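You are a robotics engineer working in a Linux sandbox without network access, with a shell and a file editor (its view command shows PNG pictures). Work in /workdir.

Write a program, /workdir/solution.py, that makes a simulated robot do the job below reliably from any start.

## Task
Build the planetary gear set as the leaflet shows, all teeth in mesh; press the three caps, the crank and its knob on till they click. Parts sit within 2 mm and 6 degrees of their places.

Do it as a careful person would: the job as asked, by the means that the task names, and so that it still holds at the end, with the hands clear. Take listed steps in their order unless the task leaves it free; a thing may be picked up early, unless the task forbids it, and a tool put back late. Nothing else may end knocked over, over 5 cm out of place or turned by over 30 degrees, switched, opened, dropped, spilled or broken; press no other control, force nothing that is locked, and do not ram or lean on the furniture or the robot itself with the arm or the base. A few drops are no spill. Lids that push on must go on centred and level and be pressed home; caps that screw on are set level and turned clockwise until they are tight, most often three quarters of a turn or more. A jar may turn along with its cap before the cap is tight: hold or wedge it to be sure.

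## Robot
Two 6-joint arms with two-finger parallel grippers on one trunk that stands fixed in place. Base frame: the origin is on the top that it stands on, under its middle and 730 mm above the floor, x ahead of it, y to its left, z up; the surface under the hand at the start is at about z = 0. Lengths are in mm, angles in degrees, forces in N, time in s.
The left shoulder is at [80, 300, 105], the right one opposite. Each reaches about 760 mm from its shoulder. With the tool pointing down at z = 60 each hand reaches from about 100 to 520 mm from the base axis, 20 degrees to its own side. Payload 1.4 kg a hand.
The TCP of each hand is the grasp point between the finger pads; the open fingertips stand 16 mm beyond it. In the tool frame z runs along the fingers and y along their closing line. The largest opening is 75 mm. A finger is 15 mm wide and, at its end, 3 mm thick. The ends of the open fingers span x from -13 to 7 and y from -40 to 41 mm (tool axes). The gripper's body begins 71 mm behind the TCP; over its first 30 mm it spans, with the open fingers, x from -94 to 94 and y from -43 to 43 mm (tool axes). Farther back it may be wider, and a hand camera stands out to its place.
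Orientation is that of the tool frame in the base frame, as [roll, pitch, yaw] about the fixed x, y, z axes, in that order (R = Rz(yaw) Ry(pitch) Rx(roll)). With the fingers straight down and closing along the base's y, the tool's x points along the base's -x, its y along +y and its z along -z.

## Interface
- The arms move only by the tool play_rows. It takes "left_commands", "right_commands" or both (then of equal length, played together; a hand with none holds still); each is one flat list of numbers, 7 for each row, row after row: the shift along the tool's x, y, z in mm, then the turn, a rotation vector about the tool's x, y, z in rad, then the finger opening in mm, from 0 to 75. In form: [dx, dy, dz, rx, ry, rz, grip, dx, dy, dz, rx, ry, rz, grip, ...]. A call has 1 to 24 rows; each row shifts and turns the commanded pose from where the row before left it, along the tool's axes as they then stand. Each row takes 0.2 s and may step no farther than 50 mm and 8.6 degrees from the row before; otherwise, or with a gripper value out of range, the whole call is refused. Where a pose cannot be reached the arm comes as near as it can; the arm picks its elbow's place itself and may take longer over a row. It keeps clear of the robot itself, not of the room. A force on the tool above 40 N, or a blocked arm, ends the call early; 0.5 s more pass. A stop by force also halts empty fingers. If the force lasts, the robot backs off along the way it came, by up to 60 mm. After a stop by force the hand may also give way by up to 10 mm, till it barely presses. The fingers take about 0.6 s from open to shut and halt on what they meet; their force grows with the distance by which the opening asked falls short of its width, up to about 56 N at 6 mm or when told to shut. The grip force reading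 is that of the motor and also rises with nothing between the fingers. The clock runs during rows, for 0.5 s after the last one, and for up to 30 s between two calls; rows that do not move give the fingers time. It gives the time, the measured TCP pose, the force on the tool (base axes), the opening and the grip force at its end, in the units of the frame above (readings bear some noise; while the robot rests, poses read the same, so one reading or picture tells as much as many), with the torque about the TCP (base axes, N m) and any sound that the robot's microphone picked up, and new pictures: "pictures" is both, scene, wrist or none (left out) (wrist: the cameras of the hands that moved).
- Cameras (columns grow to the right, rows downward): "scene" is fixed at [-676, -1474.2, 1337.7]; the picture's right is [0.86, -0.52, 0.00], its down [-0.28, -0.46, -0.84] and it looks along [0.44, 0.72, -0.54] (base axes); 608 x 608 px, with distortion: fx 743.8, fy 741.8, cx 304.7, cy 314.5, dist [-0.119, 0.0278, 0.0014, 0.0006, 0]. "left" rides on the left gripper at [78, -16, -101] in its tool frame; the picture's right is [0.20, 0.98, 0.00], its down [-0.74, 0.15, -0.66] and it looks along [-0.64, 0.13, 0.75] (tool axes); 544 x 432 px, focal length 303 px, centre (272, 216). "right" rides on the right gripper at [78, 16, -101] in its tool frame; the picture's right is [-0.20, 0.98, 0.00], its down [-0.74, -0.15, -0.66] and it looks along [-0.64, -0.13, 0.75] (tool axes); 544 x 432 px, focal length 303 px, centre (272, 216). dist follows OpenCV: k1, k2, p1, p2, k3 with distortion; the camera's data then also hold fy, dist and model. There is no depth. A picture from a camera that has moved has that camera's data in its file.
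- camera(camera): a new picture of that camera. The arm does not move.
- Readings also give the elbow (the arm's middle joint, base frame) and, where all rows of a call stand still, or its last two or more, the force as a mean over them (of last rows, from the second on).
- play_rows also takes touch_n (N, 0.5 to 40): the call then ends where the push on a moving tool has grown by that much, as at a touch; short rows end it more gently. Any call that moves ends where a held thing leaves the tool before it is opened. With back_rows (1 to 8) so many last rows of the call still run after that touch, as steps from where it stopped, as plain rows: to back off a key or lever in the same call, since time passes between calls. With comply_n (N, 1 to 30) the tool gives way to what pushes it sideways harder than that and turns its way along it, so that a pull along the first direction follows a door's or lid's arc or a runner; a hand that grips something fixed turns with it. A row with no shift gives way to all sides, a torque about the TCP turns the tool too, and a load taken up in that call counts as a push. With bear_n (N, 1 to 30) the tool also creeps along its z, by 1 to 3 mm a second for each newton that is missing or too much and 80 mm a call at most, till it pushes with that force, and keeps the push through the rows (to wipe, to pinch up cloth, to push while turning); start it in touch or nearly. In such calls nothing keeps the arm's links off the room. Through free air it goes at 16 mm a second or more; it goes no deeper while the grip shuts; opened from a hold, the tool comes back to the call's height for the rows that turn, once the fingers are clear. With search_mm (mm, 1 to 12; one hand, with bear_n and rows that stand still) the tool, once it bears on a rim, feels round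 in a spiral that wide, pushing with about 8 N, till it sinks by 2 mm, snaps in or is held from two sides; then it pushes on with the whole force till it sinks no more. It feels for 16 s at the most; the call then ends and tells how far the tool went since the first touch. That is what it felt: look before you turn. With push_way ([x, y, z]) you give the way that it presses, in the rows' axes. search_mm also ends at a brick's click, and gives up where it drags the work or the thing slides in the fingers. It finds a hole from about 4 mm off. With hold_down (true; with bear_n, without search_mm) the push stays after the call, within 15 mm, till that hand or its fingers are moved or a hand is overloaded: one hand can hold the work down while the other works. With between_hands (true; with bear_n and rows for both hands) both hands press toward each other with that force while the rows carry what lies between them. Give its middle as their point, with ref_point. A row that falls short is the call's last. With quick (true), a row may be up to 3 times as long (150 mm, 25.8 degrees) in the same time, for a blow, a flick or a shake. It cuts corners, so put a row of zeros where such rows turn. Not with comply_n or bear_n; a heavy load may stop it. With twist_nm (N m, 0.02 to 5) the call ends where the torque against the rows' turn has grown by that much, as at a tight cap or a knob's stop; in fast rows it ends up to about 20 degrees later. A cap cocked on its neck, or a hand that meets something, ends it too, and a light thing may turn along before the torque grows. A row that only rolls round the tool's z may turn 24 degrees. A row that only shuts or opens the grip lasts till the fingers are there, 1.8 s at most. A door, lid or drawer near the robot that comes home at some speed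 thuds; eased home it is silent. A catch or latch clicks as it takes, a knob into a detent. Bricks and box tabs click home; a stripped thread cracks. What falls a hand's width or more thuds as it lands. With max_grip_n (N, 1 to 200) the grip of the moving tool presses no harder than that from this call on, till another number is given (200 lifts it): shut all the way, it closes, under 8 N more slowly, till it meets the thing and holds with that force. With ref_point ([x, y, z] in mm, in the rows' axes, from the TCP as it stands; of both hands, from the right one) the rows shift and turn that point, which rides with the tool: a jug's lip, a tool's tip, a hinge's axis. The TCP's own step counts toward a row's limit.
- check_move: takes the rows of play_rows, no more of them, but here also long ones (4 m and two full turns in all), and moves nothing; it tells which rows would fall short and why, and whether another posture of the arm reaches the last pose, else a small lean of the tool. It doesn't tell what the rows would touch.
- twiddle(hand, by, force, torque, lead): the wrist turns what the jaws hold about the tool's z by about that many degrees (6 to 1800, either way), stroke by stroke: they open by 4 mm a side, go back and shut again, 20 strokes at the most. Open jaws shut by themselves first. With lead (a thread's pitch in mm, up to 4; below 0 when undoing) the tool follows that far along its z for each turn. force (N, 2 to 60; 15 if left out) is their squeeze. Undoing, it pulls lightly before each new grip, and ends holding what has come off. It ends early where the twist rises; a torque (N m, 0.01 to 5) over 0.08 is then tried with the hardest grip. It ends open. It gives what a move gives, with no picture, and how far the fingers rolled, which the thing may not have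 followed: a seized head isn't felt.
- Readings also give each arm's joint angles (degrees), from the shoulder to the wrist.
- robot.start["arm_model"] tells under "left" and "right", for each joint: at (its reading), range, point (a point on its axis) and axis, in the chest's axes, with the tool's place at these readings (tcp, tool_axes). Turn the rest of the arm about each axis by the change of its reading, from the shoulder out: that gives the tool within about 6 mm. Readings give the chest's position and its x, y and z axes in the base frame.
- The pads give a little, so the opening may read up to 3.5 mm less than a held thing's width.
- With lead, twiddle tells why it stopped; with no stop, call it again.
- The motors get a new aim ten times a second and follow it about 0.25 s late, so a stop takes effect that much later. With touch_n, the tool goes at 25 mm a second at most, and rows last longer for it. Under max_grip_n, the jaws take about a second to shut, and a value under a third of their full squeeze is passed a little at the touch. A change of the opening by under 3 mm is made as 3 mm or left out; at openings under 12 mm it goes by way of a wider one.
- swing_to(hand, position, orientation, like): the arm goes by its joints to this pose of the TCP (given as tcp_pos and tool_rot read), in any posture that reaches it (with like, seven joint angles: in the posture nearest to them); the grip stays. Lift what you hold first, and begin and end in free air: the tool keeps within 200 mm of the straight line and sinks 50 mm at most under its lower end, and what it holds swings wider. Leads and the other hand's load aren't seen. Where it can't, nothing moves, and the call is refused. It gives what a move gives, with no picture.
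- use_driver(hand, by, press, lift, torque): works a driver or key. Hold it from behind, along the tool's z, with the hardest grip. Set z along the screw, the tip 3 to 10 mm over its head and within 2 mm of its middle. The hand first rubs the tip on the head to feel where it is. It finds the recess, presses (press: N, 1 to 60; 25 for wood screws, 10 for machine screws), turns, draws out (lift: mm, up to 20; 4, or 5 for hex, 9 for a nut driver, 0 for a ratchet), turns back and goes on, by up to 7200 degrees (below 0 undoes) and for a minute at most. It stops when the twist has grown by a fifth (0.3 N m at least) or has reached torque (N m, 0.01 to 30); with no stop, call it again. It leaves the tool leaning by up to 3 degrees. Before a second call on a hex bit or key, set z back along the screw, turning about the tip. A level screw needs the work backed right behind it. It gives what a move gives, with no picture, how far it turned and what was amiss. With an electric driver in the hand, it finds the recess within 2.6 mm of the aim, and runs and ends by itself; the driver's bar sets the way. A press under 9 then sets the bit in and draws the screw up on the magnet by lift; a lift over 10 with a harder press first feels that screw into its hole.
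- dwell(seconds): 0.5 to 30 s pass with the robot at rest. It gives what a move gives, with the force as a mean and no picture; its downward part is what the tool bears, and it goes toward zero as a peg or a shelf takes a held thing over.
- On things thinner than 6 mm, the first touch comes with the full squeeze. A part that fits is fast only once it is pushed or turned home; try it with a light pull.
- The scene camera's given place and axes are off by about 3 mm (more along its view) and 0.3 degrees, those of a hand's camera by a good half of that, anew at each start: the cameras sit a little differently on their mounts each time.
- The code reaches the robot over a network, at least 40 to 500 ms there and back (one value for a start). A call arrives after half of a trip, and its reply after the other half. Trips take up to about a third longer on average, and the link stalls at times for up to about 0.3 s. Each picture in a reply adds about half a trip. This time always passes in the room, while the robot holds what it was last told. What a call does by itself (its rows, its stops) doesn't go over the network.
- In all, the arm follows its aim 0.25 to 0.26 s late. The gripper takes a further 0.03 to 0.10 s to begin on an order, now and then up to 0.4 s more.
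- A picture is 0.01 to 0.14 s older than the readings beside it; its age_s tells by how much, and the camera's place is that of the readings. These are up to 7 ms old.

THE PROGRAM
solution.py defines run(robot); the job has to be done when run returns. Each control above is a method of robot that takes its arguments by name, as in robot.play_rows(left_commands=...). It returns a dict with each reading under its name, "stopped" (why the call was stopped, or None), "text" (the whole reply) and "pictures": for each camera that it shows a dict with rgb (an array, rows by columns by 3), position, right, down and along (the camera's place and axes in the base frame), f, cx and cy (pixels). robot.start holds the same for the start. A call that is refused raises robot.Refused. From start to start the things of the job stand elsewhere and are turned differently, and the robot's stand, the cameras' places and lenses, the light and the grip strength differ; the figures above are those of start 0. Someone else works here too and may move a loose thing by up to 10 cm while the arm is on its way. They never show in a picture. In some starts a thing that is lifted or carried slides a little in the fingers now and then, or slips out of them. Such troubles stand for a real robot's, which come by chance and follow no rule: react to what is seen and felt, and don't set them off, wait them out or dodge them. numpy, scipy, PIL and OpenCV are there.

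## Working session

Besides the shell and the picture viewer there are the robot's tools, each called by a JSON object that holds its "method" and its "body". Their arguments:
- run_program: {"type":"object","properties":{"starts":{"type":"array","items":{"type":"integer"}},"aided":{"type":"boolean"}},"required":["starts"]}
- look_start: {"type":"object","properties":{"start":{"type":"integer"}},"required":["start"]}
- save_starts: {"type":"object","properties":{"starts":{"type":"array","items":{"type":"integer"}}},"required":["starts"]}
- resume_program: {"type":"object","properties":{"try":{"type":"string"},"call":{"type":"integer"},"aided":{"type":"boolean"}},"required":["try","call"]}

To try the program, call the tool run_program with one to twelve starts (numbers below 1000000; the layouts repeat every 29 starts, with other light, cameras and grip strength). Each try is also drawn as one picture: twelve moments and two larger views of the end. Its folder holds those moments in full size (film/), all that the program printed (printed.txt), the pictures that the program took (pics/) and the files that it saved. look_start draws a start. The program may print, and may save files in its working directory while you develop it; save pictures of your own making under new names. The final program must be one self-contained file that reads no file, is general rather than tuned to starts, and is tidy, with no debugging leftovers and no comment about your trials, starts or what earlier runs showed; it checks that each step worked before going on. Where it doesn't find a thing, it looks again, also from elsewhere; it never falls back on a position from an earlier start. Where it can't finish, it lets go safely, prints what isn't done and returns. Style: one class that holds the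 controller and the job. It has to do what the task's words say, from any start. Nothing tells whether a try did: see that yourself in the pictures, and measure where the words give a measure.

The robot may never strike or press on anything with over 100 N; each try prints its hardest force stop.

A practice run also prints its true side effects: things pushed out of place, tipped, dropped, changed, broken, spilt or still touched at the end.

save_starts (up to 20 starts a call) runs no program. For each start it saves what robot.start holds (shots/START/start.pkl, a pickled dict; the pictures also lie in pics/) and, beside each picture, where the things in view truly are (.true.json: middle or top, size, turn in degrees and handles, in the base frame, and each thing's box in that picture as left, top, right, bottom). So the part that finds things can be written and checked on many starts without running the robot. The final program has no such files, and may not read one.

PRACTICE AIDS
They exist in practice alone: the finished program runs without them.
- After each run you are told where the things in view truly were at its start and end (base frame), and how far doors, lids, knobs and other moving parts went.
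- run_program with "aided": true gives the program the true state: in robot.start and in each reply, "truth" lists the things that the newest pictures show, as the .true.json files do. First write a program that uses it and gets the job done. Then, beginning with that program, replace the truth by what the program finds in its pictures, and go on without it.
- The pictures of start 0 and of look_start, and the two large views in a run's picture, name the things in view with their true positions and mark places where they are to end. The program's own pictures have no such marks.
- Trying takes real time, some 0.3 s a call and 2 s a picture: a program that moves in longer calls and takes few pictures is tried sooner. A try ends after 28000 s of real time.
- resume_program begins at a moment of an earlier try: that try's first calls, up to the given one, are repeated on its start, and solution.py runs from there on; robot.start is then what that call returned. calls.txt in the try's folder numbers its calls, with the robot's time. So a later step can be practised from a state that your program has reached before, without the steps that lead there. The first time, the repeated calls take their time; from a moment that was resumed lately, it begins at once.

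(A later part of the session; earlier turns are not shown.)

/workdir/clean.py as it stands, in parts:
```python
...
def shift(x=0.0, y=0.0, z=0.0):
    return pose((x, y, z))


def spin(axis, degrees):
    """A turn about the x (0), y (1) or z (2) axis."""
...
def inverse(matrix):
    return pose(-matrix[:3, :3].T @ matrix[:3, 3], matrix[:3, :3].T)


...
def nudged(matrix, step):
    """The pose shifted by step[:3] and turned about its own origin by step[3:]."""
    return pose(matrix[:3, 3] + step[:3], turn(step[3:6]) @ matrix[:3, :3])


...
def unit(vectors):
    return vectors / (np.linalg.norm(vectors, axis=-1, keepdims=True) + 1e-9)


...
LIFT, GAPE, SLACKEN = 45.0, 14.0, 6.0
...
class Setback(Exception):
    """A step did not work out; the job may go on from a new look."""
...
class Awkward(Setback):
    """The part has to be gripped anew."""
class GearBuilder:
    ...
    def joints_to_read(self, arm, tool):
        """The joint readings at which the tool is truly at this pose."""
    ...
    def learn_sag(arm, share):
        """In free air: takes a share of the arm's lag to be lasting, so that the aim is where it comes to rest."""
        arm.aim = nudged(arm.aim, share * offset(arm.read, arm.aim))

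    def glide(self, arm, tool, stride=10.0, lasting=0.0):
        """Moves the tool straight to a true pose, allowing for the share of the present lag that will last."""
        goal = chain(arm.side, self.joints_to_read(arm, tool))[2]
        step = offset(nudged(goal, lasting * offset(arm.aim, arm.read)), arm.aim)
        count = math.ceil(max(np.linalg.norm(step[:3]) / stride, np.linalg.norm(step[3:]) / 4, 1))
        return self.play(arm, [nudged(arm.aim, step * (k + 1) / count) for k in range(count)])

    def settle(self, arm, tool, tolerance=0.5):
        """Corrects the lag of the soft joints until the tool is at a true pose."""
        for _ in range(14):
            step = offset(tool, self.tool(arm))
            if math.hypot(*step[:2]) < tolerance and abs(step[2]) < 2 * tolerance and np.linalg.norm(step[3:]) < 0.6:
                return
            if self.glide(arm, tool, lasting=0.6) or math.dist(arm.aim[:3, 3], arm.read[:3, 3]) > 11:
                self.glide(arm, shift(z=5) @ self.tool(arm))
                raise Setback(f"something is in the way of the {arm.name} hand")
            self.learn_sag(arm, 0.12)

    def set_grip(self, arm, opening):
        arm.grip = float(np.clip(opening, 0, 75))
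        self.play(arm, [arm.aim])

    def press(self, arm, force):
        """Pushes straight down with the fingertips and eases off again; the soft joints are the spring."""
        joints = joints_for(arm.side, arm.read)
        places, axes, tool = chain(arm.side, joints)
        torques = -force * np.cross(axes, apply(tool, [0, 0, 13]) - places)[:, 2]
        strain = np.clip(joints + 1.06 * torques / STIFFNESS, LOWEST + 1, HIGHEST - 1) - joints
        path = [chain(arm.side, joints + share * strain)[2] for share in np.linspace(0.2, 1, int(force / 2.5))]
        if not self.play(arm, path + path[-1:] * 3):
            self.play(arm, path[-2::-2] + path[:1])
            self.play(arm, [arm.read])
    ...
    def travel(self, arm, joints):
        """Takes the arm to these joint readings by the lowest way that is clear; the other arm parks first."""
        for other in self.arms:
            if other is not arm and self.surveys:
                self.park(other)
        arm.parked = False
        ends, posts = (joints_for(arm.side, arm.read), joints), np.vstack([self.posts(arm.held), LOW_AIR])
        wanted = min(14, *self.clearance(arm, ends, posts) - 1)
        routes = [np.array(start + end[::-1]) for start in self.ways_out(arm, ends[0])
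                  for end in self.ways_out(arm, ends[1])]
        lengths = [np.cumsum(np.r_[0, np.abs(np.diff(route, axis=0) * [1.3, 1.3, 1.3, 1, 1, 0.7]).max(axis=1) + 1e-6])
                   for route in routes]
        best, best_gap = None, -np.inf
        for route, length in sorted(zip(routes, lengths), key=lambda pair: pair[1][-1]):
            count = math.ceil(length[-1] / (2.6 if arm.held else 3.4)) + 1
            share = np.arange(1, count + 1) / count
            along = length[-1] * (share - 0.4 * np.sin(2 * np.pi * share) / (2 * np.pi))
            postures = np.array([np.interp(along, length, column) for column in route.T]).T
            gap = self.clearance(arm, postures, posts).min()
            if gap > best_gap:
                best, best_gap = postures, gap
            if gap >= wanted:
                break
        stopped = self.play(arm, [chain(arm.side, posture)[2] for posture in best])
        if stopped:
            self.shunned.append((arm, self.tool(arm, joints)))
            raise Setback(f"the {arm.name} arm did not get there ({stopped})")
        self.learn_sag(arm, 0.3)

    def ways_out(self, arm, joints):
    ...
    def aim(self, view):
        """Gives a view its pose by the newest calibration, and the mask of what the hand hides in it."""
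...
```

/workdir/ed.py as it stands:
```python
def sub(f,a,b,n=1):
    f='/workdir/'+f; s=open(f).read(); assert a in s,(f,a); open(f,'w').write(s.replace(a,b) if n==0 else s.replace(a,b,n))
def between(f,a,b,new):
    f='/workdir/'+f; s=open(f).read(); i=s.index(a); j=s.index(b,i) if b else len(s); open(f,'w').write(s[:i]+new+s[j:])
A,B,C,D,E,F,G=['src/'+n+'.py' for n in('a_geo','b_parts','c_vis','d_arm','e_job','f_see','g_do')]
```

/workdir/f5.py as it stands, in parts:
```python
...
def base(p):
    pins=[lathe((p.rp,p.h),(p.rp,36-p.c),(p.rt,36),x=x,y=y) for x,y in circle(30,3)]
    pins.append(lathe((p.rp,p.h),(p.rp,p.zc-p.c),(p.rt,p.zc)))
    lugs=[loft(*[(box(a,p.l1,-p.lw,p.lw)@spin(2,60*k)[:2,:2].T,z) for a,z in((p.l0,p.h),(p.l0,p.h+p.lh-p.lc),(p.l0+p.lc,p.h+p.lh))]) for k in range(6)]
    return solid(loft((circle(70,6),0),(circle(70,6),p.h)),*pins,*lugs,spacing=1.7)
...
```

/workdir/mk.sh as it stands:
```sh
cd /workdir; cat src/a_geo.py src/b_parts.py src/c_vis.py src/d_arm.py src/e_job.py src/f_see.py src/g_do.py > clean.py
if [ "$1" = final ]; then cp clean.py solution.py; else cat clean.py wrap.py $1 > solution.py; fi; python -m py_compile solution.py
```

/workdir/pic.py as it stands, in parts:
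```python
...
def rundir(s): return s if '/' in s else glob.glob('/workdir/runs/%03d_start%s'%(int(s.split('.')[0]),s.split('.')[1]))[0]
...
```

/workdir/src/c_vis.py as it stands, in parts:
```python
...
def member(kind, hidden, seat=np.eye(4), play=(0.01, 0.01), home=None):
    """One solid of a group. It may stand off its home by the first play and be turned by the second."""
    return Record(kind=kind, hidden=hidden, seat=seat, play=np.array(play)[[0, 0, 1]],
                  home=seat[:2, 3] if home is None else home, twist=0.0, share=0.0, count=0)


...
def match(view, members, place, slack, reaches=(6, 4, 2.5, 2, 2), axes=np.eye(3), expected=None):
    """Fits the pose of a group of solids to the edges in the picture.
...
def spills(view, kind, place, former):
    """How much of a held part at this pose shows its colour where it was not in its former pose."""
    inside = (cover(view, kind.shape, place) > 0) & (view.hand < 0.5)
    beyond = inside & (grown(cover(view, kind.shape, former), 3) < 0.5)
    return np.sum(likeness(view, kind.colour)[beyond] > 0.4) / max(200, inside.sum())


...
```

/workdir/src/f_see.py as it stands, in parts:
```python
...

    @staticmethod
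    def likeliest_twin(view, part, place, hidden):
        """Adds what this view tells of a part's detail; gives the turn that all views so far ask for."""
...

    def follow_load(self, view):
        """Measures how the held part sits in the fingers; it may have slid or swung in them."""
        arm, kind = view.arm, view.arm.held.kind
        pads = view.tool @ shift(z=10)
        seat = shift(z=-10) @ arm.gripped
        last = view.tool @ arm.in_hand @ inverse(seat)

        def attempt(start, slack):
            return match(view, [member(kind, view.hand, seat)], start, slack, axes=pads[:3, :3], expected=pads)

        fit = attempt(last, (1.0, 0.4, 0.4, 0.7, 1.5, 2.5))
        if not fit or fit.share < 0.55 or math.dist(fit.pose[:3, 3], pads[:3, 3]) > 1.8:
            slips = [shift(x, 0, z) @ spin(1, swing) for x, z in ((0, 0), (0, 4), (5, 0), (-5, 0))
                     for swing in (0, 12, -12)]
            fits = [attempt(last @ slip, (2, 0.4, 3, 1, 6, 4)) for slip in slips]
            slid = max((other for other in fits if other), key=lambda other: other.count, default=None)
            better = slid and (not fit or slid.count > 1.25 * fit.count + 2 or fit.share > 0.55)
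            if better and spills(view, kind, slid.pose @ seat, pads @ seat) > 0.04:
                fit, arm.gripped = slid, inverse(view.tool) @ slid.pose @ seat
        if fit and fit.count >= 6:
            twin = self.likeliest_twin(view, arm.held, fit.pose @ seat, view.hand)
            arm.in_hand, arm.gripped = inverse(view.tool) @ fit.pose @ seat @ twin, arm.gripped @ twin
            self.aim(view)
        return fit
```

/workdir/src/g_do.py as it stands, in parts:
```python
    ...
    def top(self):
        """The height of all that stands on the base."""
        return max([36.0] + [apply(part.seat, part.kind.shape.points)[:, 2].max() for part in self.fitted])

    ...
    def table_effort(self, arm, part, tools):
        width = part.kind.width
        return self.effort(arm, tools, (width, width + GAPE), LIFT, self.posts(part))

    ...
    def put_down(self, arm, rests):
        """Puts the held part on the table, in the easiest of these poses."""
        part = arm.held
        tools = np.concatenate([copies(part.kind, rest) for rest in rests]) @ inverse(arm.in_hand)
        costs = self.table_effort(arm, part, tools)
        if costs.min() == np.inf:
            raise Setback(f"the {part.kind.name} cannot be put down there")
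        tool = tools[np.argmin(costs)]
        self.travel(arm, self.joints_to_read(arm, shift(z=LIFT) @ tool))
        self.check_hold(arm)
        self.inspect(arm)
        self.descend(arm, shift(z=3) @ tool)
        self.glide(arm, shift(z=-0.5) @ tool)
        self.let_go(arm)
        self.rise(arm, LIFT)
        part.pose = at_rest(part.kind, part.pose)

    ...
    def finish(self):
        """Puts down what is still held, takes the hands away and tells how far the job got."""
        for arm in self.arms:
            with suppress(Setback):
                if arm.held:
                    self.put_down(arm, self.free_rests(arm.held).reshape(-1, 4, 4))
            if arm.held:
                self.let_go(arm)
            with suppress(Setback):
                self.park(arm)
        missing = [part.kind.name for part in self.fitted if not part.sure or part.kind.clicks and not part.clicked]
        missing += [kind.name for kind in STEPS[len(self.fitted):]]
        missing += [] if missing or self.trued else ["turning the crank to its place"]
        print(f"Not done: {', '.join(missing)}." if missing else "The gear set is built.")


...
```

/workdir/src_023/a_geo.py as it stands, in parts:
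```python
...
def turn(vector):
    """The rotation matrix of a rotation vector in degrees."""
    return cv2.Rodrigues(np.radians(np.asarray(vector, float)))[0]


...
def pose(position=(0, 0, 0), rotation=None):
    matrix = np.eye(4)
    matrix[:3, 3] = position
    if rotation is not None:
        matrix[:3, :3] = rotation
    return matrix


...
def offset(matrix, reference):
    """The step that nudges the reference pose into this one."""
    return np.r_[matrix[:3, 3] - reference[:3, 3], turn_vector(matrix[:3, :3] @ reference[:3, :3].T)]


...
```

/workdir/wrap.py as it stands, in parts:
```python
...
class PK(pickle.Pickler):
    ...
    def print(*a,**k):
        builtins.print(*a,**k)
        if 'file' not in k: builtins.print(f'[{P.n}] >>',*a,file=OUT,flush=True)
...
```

View /workdir/v/a.png

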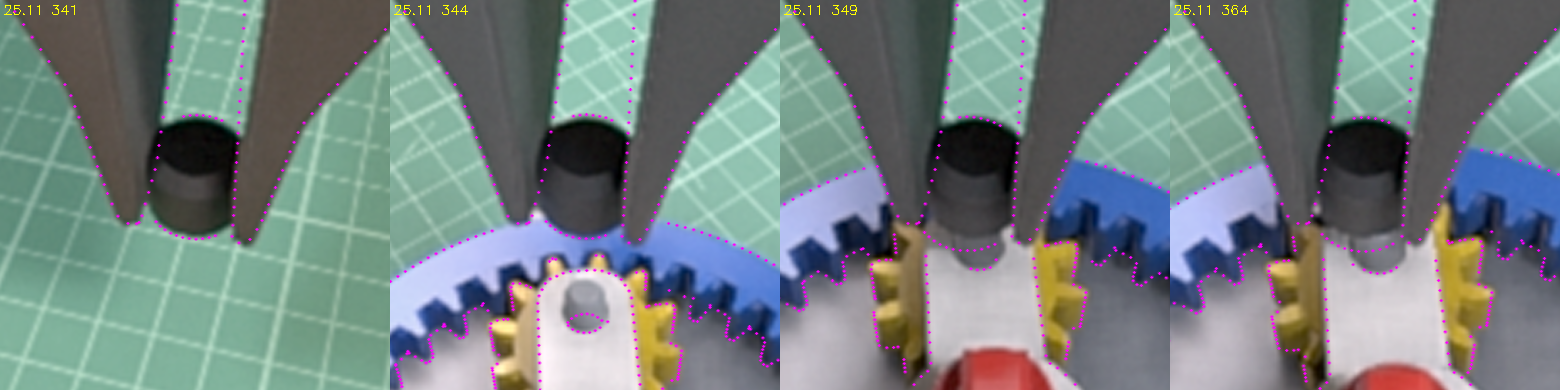

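```bash
cd /workdir && cat > lag.py <<'E'
import sys,pickle,numpy as np
exec(open('src/a_geo.py').read())
from pic import rundir
np.set_printoptions(precision=1,suppress=True,floatmode='fixed')
for a in sys.argv[1:]:
    L=pickle.load(open(rundir(a)+'/log.pkl','rb'))
    rd=lambda e,h: pose(e[h+'_tcp_pos'],Rotation.from_euler('xyz',e[h+'_tool_rot'],degrees=True).as_matrix())
    C={h:rd(L[0],h) for h in('left','right')}; D=[];F=[]
    for i,e in enumerate(L[1:-1],1):
        if e['_name']!='play_rows': continue
        h='left' if 'left_commands' in e['_args'] else 'right'
        for r in np.reshape(e['_args'][h+'_commands'],(-1,7)): C[h]=C[h]@pose(r[:3],turn(np.degrees(r[3:6])))
        if e['stopped'] or 'out of reach' in e['text']: C[h]=rd(e,h)
        if L[i+1]['_name']=='camera': D.append(offset(rd(e,h),C[h])); F.append(e[h+'_wrist_force'])
    D=np.array(D);F=np.array(F)
    print(a,'lag xyz',np.percentile(D[:,:3],[1,50,99],axis=0).T.ravel(),'rot',np.percentile(np.linalg.norm(D[:,3:],axis=1),99).round(1),'Fz',np.percentile(F[:,2],[0,50,100]),'Fxy',np.hypot(*F[:,:2].T).max().round(1))
E
python lag.py 23.8 23.9 23.10 23.11 23.12 23.13 23.14 23.15 25.13 21.3 21.5 21.6 21.7
```

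```text
23.8 lag xyz [-1.1  1.2  5.0 -4.6 -1.0  1.8 -3.6  0.5  4.3] rot 1.0 Fz [-3.6  0.0 19.4] Fxy 16.0
23.9 lag xyz [-1.6  0.5  5.4 -5.9 -0.6  1.7 -3.5  0.4  3.6] rot 2.7 Fz [-3.8 -0.2  2.4] Fxy 8.3
23.10 lag xyz [-3.2 -0.6  1.4 -1.3  0.3  2.4 -3.9  0.1 10.4] rot 1.1 Fz [-3.2 -0.2  7.4] Fxy 8.1
23.11 lag xyz [-2.2 -0.0  2.4 -2.1  1.1  3.9 -2.0  1.8  4.9] rot 0.9 Fz [-3.5 -0.1  3.9] Fxy 8.9
23.12 lag xyz [ -9.2   0.2   3.6  -2.7  -0.0   2.9 -19.8  -0.2   4.7] rot 4.6 Fz [-3.9 -0.1  2.8] Fxy 9.5
23.13 lag xyz [-2.4 -0.0  2.4 -2.1 -0.2  1.6 -4.6 -0.8  3.3] rot 0.6 Fz [-3.6 -0.1 21.2] Fxy 10.7
23.14 lag xyz [-2.5  0.2  2.5 -3.2 -0.5  1.6 -3.4  0.8  4.0] rot 0.6 Fz [-4.1 -0.2  3.2] Fxy 7.9
23.15 lag xyz [-1.5  0.3  2.3 -1.3  0.9  3.1 -4.1  1.0  5.0] rot 1.2 Fz [-2.4 -0.2  2.3] Fxy 8.1
25.13 lag xyz [-2.1  0.0  1.6 -2.5 -0.6  1.2 -4.4  0.2  3.2] rot 0.7 Fz [-2.9  0.0  2.8] Fxy 6.4
21.3 lag xyz [-2.8 -0.3  1.8 -2.4 -0.3  2.5 -4.4 -0.6  2.6] rot 0.8 Fz [-3.4 -0.1  2.5] Fxy 9.9
21.5 lag xyz [-2.8 -0.2  1.9 -1.9  0.2  3.1 -3.4 -0.2  3.2] rot 0.7 Fz [-3.5  0.0  3.1] Fxy 10.2
21.6 lag xyz [-2.7 -0.8  1.3 -1.8  0.2  1.9 -3.1  0.1  3.9] rot 0.7 Fz [-3.1  0.0  2.5] Fxy 7.1
21.7 lag xyz [-9.4 -0.5  7.6 -1.5  0.8 16.7 -4.3  0.2  3.3] rot 2.8 Fz [-3.8 -0.1  2.6] Fxy 7.6
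```

```bash
cd /workdir && cat > lag2.py <<'E'
exec(open('lag.py').read().replace("if L[i+1]['_name']=='camera':","""d=offset(rd(e,h),C[h]); big=np.linalg.norm(d[:3])>11 and np.linalg.norm(e[h+'_wrist_force'])<7
        if big and not globals().get('was'+h): print(i,h,len(e['_args'][h+'_commands'])//7,d,e[h+'_joint angles'],[l for l in e['text'].split('\\n') if not l.startswith(('left','right','chest','clock'))]); globals()['was'+h]=1
        if L[i+1]['_name']=='camera' and not big: globals()['was'+h]=0
        if L[i+1]['_name']=='camera':"""))
E
python lag2.py 23.12 21.7 | cut -c1-250 | head -40
```

```text
347 left 5 [ 3.9 -2.4 11.6 -0.8 -2.1  0.1] [34.6, 42.2, 0.0, 64.2, 73.1, 89.0, -101.4] []
381 left 5 [ 4.2  0.1 12.0 -0.9 -1.9 -0.0] [38.6, 32.3, 0.0, 80.3, 67.2, 88.8, -97.5] []
440 right 5 [ 7.7  0.9 16.5  0.6 -3.2 -0.0] [51.9, 49.2, 0.0, 56.7, 71.5, 106.9, -98.4] []
517 left 5 [ 3.2  0.5 12.6 -0.6 -1.4  0.1] [34.7, 44.7, 0.0, 55.9, 74.2, 85.8, -39.2] []
610 right 5 [ 7.7 -0.9 20.2 -0.5 -3.6 -0.2] [54.3, 51.6, 0.0, 50.7, 75.7, 121.9, -91.0] []
727 right 5 [ 7.5  1.6 21.2  0.6 -4.2 -0.5] [55.3, 40.1, 0.0, 73.9, 54.7, 122.2, -100.1] []
781 right 12 [  1.7  -0.6 -13.6  -0.0   4.3   0.5] [4.5, 18.1, 0.0, 74.8, 80.7, 91.8, 16.6] ['stops so far: 1']
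856 right 12 [  1.8   0.4 -13.7  -0.1   4.2   0.4] [9.3, 17.8, 0.0, 75.0, 80.1, 91.1, 9.4] ['stops so far: 1']
883 right 18 [  1.0  -1.9 -11.7  -0.4   4.2   0.3] [1.6, 10.4, 0.0, 84.5, 79.8, 88.0, -21.9] ['stops so far: 1']
912 right 8 [  0.2  -1.2 -11.1  -0.1   4.3   0.5] [-13.6, 10.4, 0.0, 84.5, 79.4, 90.0, 1.6] ['stops so far: 1']
926 right 24 [  0.9  -2.5 -14.9  -0.3   3.9   0.2] [14.6, 23.0, 0.0, 73.4, 81.1, 89.7, -67.1] ['stops so far: 1']
947 right 2 [ -9.5  -1.2 -22.1  -0.5   4.6   0.7] [29.3, 45.9, 0.0, 62.0, 67.5, 59.0, -78.3] ['stops so far: 1']
23.12 lag xyz [ -9.2   0.2   3.6  -2.7  -0.0   2.9 -19.8  -0.2   4.7] rot 4.6 Fz [-3.9 -0.1  2.8] Fxy 9.5
545 left 6 [-4.6 -0.5 12.5 -0.8  0.0  0.2] [11.5, 36.8, 0.0, 71.1, 76.2, 88.7, 17.0] []
661 left 24 [-5.9  9.5 -0.2 -0.3  0.1 -2.4] [39.8, 16.3, 0.0, 94.4, 69.7, 88.6, -84.3] []
750 left 5 [ 5.4  4.8 20.2  1.4 -3.8 -2.8] [36.0, 35.8, 0.0, 99.5, 47.6, 148.0, -99.0] []
774 left 16 [ 9.4 11.5 -3.5 -0.2 -0.1 -2.5] [-27.0, 10.7, 0.0, 84.1, 79.7, 92.6, 23.7] []
778 left 12 [-2.9 11.4  0.7 -0.8 -0.1 -2.2] [27.1, 17.6, 0.0, 75.3, 80.7, 92.7, 24.0] []
807 left 12 [-6.4 13.5  1.4 -0.6  0.1 -2.3] [46.3, 18.1, 0.0, 74.6, 80.6, 89.0, -7.6] []
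21.7 lag xyz [-9.4 -0.5  7.6 -1.5  0.8 16.7 -4.3  0.2  3.3] rot 2.8 Fz [-3.8 -0.1  2.6] Fxy 7.6
```

```bash
cd /workdir && cat > p5.py <<'E'
exec(open('ed.py').read())
between(E,'    @staticmethod\n    def learn_sag','    def glide','')
between(E,'    def settle','    def set_grip','''    def settle(self, arm, tool, tolerance=0.5):
        """Corrects the lag of the soft joints until the tool is at a true pose; backs off from what is in the way.

        A share of each lag is taken to be lasting, so that the aim comes to be where the arm rests.
        """
        sag = np.zeros(6)
        for count in range(15):
            step = offset(tool, self.tool(arm))
            if math.hypot(*step[:2]) < tolerance and abs(step[2]) < 2 * tolerance and np.linalg.norm(step[3:]) < 0.6:
                return
            if count > 9 and np.linalg.norm(step[:3]) < 0.4 * (count - 8):
                return
            if self.glide(arm, tool, lasting=0.6):
                sag = np.zeros(6)
                break
            lag = offset(arm.read, arm.aim)
            if np.linalg.norm((sag + lag)[:3]) > 12 or arm.force[2] > 9 and (sag + lag)[2] > 5:
                break
            arm.aim, sag = nudged(arm.aim, 0.12 * lag), sag + 0.12 * lag
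        arm.aim = nudged(arm.aim, -sag)
        self.glide(arm, shift(z=8) @ self.tool(arm))
        raise Setback(f"something is in the way of the {arm.name} hand")

''')
sub(E,'''        self.learn_sag(arm, 0.3)
''','''        lag = offset(arm.read, arm.aim)
        astray = np.linalg.norm(lag * [1, 1, 1, 3, 3, 3]) > 9 and abs(arm.force[2]) < 6
        arm.aim = nudged(arm.aim, (0.9 if astray else 0.3) * lag)
''')
sub(F,'''        if arm.held:
            self.follow_load(view)
''','''        if arm.held:
            x, y, z = (inverse(self.base.pose) @ view.tool @ arm.in_hand)[:3, 3]
            if z > self.top() + 9 or math.hypot(x, y) > 70:
                self.follow_load(view)
''')
between(F,'    def follow_load',None,'''    def follow_load(self, view):
        """Measures how the held part sits in the fingers; it may have slid down or up, or swung, in them."""
        arm, kind = view.arm, view.arm.held.kind
        pads, seat = view.tool @ shift(z=10), shift(z=-10) @ arm.gripped
        last = view.tool @ arm.in_hand @ inverse(seat)
        level = unit(np.cross(pads[:3, 1], [0, 0, 1]))

        def attempt(start, slack, axes):
            return match(view, [member(kind, view.hand, seat)], start, slack, axes=axes, expected=pads)

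        fit = attempt(last, (1.0, 0.4, 0.4, 0.7, 1.5, 2.5), pads[:3, :3])
        if not fit or fit.share < 0.55 or math.dist(fit.pose[:3, 3], pads[:3, 3]) > 1.8:
            upright = np.c_[level, pads[:3, 1], np.cross(level, pads[:3, 1])]
            fits = [attempt(shift(z=drop) @ last @ spin(1, swing), (0.6, 0.4, 3, 1, 6, 4), upright)
                    for drop in (0, -3, -6, 3) for swing in (0, 12, -12)]
            slid = max((other for other in fits if other), key=lambda other: other.count, default=None)
            better = slid and slid.share > 0.55 and (not fit or slid.count > 1.25 * fit.count + 2 or fit.share > 0.55)
            if better and spills(view, kind, slid.pose @ seat, pads @ seat) > 0.04:
                fit, arm.gripped = slid, inverse(view.tool) @ slid.pose @ seat
        if fit and fit.count >= 6 and fit.share > 0.4:
            twin = self.likeliest_twin(view, arm.held, fit.pose @ seat, view.hand)
            arm.in_hand, arm.gripped = inverse(view.tool) @ fit.pose @ seat @ twin, arm.gripped @ twin
            self.aim(view)
        return fit


''')
between(G,'        costs = self.table_effort(arm, part, tools)','        self.travel(arm, self.joints_to_read(arm, shift(z=LIFT) @ tool))','''        tools = np.array([shift(z=drop) @ tools for drop in (0, 3, 7, 12)])
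        costs = self.table_effort(arm, part, tools) + [[0], [15], [30], [45]]
        if costs.min() == np.inf:
            raise Awkward(f"the {part.kind.name} cannot be put down there")
        tool = tools[np.unravel_index(np.argmin(costs), costs.shape)]
''')
sub(G,'raise Awkward(f"the {part.kind.name} cannot be put down there")','raise Setback(f"the {part.kind.name} cannot be put down there")')
E
python p5.py && sh mk.sh && grep -n "learn_sag" src/*.py; head -3 src/g_do.py
```

```text
    # ------------------------------------------------------------ planning

    def on_base(self, kind):
```

{"method": "run_program", "body": {"starts": [16,17,18,19,20,21]}}

```text
start 16: the program ran to its end; ended at 857 s after 604 calls; force stops 0; side effects: none; picture: runs/026_start16/film.png
truly, at the start (base frame, mm): gear base middle [385.0, 112.0, 18.0], turned -93.0 degrees; ring gear middle [449.0, 331.0, 6.0], turned -94.0 degrees; planet gear middle [393.0, -130.0, 6.0], turned -174.0 degrees; planet gear middle [172.0, 48.0, 6.0], turned 80.0 degrees; planet gear middle [189.0, 202.0, 6.0], turned -161.0 degrees; sun gear middle [401.0, -11.0, 21.0], turned -47.0 degrees; planet carrier middle [319.0, 321.0, 4.0], turned 128.0 degrees; pin cap middle [303.0, 401.0, 6.0], turned -71.0 degrees; pin cap middle [271.0, 7.0, 6.0], turned -178.0 degrees; pin cap middle [236.0, 118.0, 6.0], turned 140.0 degrees; crank arm middle [344.0, -7.0, 9.0], turned 105.0 degrees; crank knob middle [358.0, 237.0, 7.0], turned 54.0 degrees; brass sleeve middle [400.0, -275.0, 18.0], turned -82.0 degrees; vise head middle [390.0, -205.0, 23.0], turned -98.0 degrees; knurled nut middle [320.0, -300.0, 7.0], turned 90.0 degrees; vise pedestal middle [420.0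, -420.0, 16.0], turned -90.0 degrees
truly, at the end (base frame, mm): gear base middle [386.0, 116.0, 18.0], turned -92.0 degrees; ring gear middle [386.0, 116.0, 15.0], turned -91.0 degrees; planet gear middle [372.0, 142.0, 15.0], turned -105.0 degrees; planet gear middle [416.0, 115.0, 15.0], turned 137.0 degrees; planet gear middle [370.0, 90.0, 15.0], turned 16.0 degrees; sun gear middle [386.0, 116.0, 30.0], turned 177.0 degrees; planet carrier middle [383.0, 122.0, 25.0], turned 28.0 degrees; pin cap middle [370.0, 90.0, 36.0], turned -3.0 degrees; pin cap middle [372.0, 142.0, 36.0], turned 135.0 degrees; pin cap middle [416.0, 115.0, 36.0], turned -132.0 degrees; crank arm middle [385.0, 98.0, 52.0], turned -93.0 degrees; crank knob middle [384.0, 78.0, 63.0], turned -111.0 degrees; jaw shaft middle [305.0, -430.0, 24.0], turned 90.0 degrees; knurled nut middle [320.0, -300.0, 7.0], turned 90.0 degrees; vise pedestal middle [420.0, -420.0, 16.0], turned -90.0 degrees; bobbin rest middle [322.0, -618.0, 23.0], turned -93.0 degrees
The gear set is built.

start 17: the program ran to its end; ended at 958 s after 640 calls; force stops 0; side effects: none; picture: runs/026_start17/film.png
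truly, at the start (base frame, mm): gear base middle [446.0, 44.0, 18.0], turned -81.0 degrees; ring gear middle [445.0, 251.0, 6.0], turned 91.0 degrees; planet gear middle [572.0, -220.0, 6.0], turned 44.0 degrees; planet gear middle [296.0, -183.0, 6.0], turned -105.0 degrees; planet gear middle [346.0, -118.0, 6.0], turned 102.0 degrees; sun gear middle [256.0, -20.0, 21.0], turned 137.0 degrees; planet carrier middle [265.0, 211.0, 4.0], turned 34.0 degrees; pin cap middle [327.0, 31.0, 6.0], turned 118.0 degrees; pin cap middle [377.0, -253.0, 6.0], turned -38.0 degrees; pin cap middle [156.0, 197.0, 6.0], turned 138.0 degrees; crank arm middle [434.0, -220.0, 9.0], turned -85.0 degrees; crank knob middle [205.0, -13.0, 7.0], turned -41.0 degrees; vise head middle [390.0, -305.0, 23.0], turned -98.0 degrees; square stem middle [485.0, -330.0, 60.0], turned -90.0 degrees; brass sleeve middle [400.0, -375.0, 18.0], turned -82.0 degrees; rotary crank middle [317.0, -319.0, 12.0], turned -80.0 degrees
truly, at the end (base frame, mm): gear base middle [446.0, 42.0, 18.0], turned -81.0 degrees; ring gear middle [446.0, 42.0, 15.0], turned -129.0 degrees; planet gear middle [427.0, 65.0, 15.0], turned 88.0 degrees; planet gear middle [476.0, 47.0, 15.0], turned -94.0 degrees; planet gear middle [436.0, 14.0, 15.0], turned 57.0 degrees; sun gear middle [446.0, 42.0, 30.0], turned -21.0 degrees; planet carrier middle [453.0, 43.0, 25.0], turned -82.0 degrees; pin cap middle [435.0, 14.0, 36.0], turned -44.0 degrees; pin cap middle [476.0, 47.0, 36.0], turned 157.0 degrees; pin cap middle [427.0, 65.0, 36.0], turned -158.0 degrees; crank arm middle [429.0, 49.0, 52.0], turned 159.0 degrees; crank knob middle [411.0, 56.0, 63.0], turned 111.0 degrees; knurled nut middle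 [320.0, -400.0, 7.0], turned 90.0 degrees; jaw shaft middle [305.0, -530.0, 24.0], turned 90.0 degrees; rotary crank middle [317.0, -319.0, 12.0], turned -80.0 degrees; brass sleeve middle [400.0, -375.0, 18.0], turned -82.0 degrees
Setback: the planet gear is no longer there.
The gear set is built.

start 18: the program ran to its end; ended at 1391 s after 1284 calls; force stops 0; side effects: none; picture: runs/026_start18/film.png
truly, at the start (base frame, mm): gear base middle [378.0, -29.0, 18.0], turned -2.0 degrees; ring gear middle [473.0, 120.0, 6.0], turned -176.0 degrees; planet gear middle [335.0, -152.0, 6.0], turned 84.0 degrees; planet gear middle [396.0, -249.0, 6.0], turned -6.0 degrees; planet gear middle [185.0, -75.0, 6.0], turned 67.0 degrees; sun gear middle [394.0, -170.0, 21.0], turned 29.0 degrees; planet carrier middle [355.0, 148.0, 4.0], turned -177.0 degrees; pin cap middle [514.0, -130.0, 6.0], turned 134.0 degrees; pin cap middle [233.0, 222.0, 6.0], turned 72.0 degrees; pin cap middle [246.0, 9.0, 6.0], turned -119.0 degrees; crank arm middle [595.0, -300.0, 9.0], turned -141.0 degrees; crank knob middle [345.0, -263.0, 7.0], turned -99.0 degrees; vise head middle [390.0, -355.0, 23.0], turned -98.0 degrees; square stem middle [485.0, -380.0, 60.0], turned -90.0 degrees; rotary crank middle [317.0, -369.0, 12.0], turned -80.0 degrees; brass sleeve middle [400.0, -425.0, 18.0], turned -82.0 degrees
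truly, at the end (base frame, mm): gear base middle [378.0, -25.0, 18.0], turned -2.0 degrees; ring gear middle [377.0, -25.0, 15.0], turned -154.0 degrees; planet gear middle [379.0, 5.0, 15.0], turned 129.0 degrees; planet gear middle [403.0, -41.0, 15.0], turned -83.0 degrees; planet gear middle [351.0, -39.0, 15.0], turned -83.0 degrees; sun gear middle [378.0, -25.0, 30.0], turned -146.0 degrees; planet carrier middle [378.0, -18.0, 25.0], turned -2.0 degrees; pin cap middle [403.0, -41.0, 36.0], turned -166.0 degrees; pin cap middle [351.0, -39.0, 36.0], turned 78.0 degrees; crank arm middle [363.0, -35.0, 52.0], turned -146.0 degrees; crank knob middle [238.0, -5.0, 7.0], turned -116.0 degrees; knurled nut middle [320.0, -450.0, 7.0], turned 90.0 degrees; rotary crank middle [317.0, -369.0, 12.0], turned -80.0 degrees; jaw shaft middle [305.0, -580.0, 24.0], turned 90.0 degrees; brass sleeve middle [400.0, -425.0, 18.0], turned -82.0 degrees; vise head middle [390.0, -355.0, 23.0], turned -98.0 degrees
Setback: the crank knob did not go on.
Setback: the crank knob did not go on.
Setback: the crank knob did not go on.
Setback: the crank knob did not go on.
Setback: the crank knob did not go on.
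Setback: the crank knob did not go on.
Setback: the crank knob did not go on.
Setback: the crank knob did not go on.
Setback: the crank knob did not go on.
Setback: the crank knob did not go on.
Setback: the crank knob did not go on.
Setback: the crank knob did not go on.
Setback: the crank knob did not go on.
Setback: the crank knob did not go on.
Setback: the crank knob did not go on.
Setback: the crank knob did not go on.
Not done: crank knob.

start 19: the program ran to its end; ended at 803 s after 654 calls; force stops 0; side effects: none; picture: runs/026_start19/film.png
truly, at the start (base frame, mm): gear base middle [434.0, 130.0, 18.0], turned 17.0 degrees; ring gear middle [468.0, 335.0, 6.0], turned -87.0 degrees; planet gear middle [504.0, -71.0, 6.0], turned -104.0 degrees; planet gear middle [395.0, -127.0, 6.0], turned 129.0 degrees; planet gear middle [280.0, 1.0, 6.0], turned -109.0 degrees; sun gear middle [213.0, -80.0, 21.0], turned -152.0 degrees; planet carrier middle [185.0, 109.0, 4.0], turned 64.0 degrees; pin cap middle [357.0, 398.0, 6.0], turned 139.0 degrees; pin cap middle [342.0, 446.0, 6.0], turned 142.0 degrees; pin cap middle [267.0, 85.0, 6.0], turned -139.0 degrees; crank arm middle [348.0, 285.0, 9.0], turned -101.0 degrees; crank knob middle [295.0, 161.0, 7.0], turned -160.0 degrees; brass sleeve middle [400.0, -275.0, 18.0], turned -82.0 degrees; square stem middle [485.0, -230.0, 60.0], turned -90.0 degrees; vise head middle [390.0, -205.0, 23.0], turned -98.0 degrees; knurled nut middle [320.0, -300.0, 7.0], turned 90.0 degrees
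truly, at the end (base frame, mm): gear base middle [430.0, 132.0, 18.0], turned 18.0 degrees; ring gear middle [430.0, 132.0, 15.0], turned -120.0 degrees; planet gear middle [420.0, 160.0, 15.0], turned 126.0 degrees; planet gear middle [460.0, 126.0, 15.0], turned 158.0 degrees; sun gear middle [430.0, 132.0, 30.0], turned -73.0 degrees; planet carrier middle [437.0, 130.0, 25.0], turned -103.0 degrees; pin cap middle [459.0, 126.0, 36.0], turned 12.0 degrees; pin cap middle [421.0, 160.0, 36.0], turned -174.0 degrees; crank arm middle [447.0, 137.0, 52.0], turned 17.0 degrees; crank knob middle [466.0, 142.0, 63.0], turned -109.0 degrees; jaw shaft middle [305.0, -430.0, 24.0], turned 90.0 degrees; knurled nut middle [320.0, -300.0, 7.0], turned 90.0 degrees; vise pedestal middle [420.0, -420.0, 16.0], turned -90.0 degrees; bobbin rest middle [322.0, -618.0, 23.0], turned -93.0 degrees; brass sleeve middle [400.0, -275.0, 18.0], turned -82.0 degrees; rotary crank middle [317.0, -219.0, 12.0], turned -80.0 degrees
The gear set is built.

start 20: the program ran to its end; ended at 957 s after 619 calls; force stops 0; side effects: none; picture: runs/026_start20/film.png
truly, at the start (base frame, mm): gear base middle [211.0, -10.0, 18.0], turned 104.0 degrees; ring gear middle [480.0, 431.0, 6.0], turned -168.0 degrees; planet gear middle [384.0, 8.0, 6.0], turned 21.0 degrees; planet gear middle [459.0, -55.0, 6.0], turned 45.0 degrees; planet gear middle [330.0, 163.0, 6.0], turned 168.0 degrees; sun gear middle [395.0, 83.0, 21.0], turned 78.0 degrees; planet carrier middle [292.0, 432.0, 4.0], turned 164.0 degrees; pin cap middle [485.0, 92.0, 6.0], turned 100.0 degrees; pin cap middle [294.0, -125.0, 6.0], turned 1.0 degrees; pin cap middle [402.0, 189.0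, 6.0], turned 179.0 degrees; crank arm middle [204.0, 234.0, 9.0], turned 105.0 degrees; crank knob middle [445.0, 128.0, 7.0], turned -170.0 degrees; brass sleeve middle [400.0, -275.0, 18.0], turned -82.0 degrees; vise head middle [390.0, -205.0, 23.0], turned -98.0 degrees; vise pedestal middle [420.0, -420.0, 16.0], turned -90.0 degrees; jaw shaft middle [305.0, -430.0, 24.0], turned 90.0 degrees
truly, at the end (base frame, mm): gear base middle [210.0, -9.0, 18.0], turned 103.0 degrees; ring gear middle [210.0, -9.0, 15.0], turned -46.0 degrees; planet gear middle [231.0, -30.0, 15.0], turned 179.0 degrees; planet gear middle [219.0, 20.0, 15.0], turned 150.0 degrees; planet gear middle [181.0, -16.0, 15.0], turned -58.0 degrees; sun gear middle [210.0, -8.0, 30.0], turned -77.0 degrees; planet carrier middle [213.0, -2.0, 25.0], turned -18.0 degrees; pin cap middle [230.0, -31.0, 36.0], turned -52.0 degrees; pin cap middle [181.0, -15.0, 36.0], turned 123.0 degrees; pin cap middle [219.0, 20.0, 36.0], turned -153.0 degrees; crank arm middle [206.0, 9.0, 52.0], turned 103.0 degrees; crank knob middle [202.0, 29.0, 63.0], turned 90.0 degrees; jaw shaft middle [305.0, -430.0, 24.0], turned 90.0 degrees; knurled nut middle [320.0, -300.0, 7.0], turned 90.0 degrees; vise pedestal middle [420.0, -420.0, 16.0], turned -90.0 degrees; bobbin rest middle [322.0, -618.0, 23.0], turned -93.0 degrees
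The gear set is built.

start 21: the program ran to its end; ended at 919 s after 615 calls; force stops 0; side effects: none; picture: runs/026_start21/film.png
truly, at the start (base frame, mm): gear base middle [342.0, 140.0, 18.0], turned -77.0 degrees; ring gear middle [449.0, 314.0, 6.0], turned -90.0 degrees; planet gear middle [484.0, -25.0, 6.0], turned -134.0 degrees; planet gear middle [157.0, -67.0, 6.0], turned 91.0 degrees; planet gear middle [351.0, -100.0, 6.0], turned -7.0 degrees; sun gear middle [339.0, -181.0, 21.0], turned -96.0 degrees; planet carrier middle [298.0, 328.0, 4.0], turned 174.0 degrees; pin cap middle [386.0, -27.0, 6.0], turned 171.0 degrees; pin cap middle [309.0, -50.0, 6.0], turned 161.0 degrees; pin cap middle [323.0, 269.0, 6.0], turned 23.0 degrees; crank arm middle [490.0, -181.0, 9.0], turned -121.0 degrees; crank knob middle [288.0, -5.0, 7.0], turned -39.0 degrees; brass sleeve middle [400.0, -325.0, 18.0], turned -82.0 degrees; square stem middle [485.0, -280.0, 60.0], turned -90.0 degrees; vise head middle [390.0, -255.0, 23.0], turned -98.0 degrees; knurled nut middle [320.0, -350.0, 7.0], turned 90.0 degrees
truly, at the end (base frame, mm): gear base middle [342.0, 137.0, 18.0], turned -77.0 degrees; ring gear middle [342.0, 137.0, 15.0], turned 54.0 degrees; planet gear middle [321.0, 159.0, 15.0], turned 2.0 degrees; planet gear middle [371.0, 144.0, 15.0], turned 60.0 degrees; planet gear middle [333.0, 108.0, 15.0], turned -60.0 degrees; sun gear middle [342.0, 137.0, 30.0], turned -17.0 degrees; planet carrier middle [337.0, 142.0, 25.0], turned 42.0 degrees; pin cap middle [371.0, 144.0, 36.0], turned 53.0 degrees; pin cap middle [321.0, 159.0, 36.0], turned 14.0 degrees; pin cap middle [333.0, 108.0, 36.0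], turned -29.0 degrees; crank arm middle [325.0, 143.0, 52.0], turned 162.0 degrees; crank knob middle [306.0, 149.0, 63.0], turned -96.0 degrees; jaw shaft middle [305.0, -480.0, 24.0], turned 90.0 degrees; knurled nut middle [320.0, -350.0, 7.0], turned 90.0 degrees; rotary crank middle [317.0, -269.0, 12.0], turned -80.0 degrees; brass sleeve middle [400.0, -325.0, 18.0], turned -82.0 degrees
The gear set is built.
```

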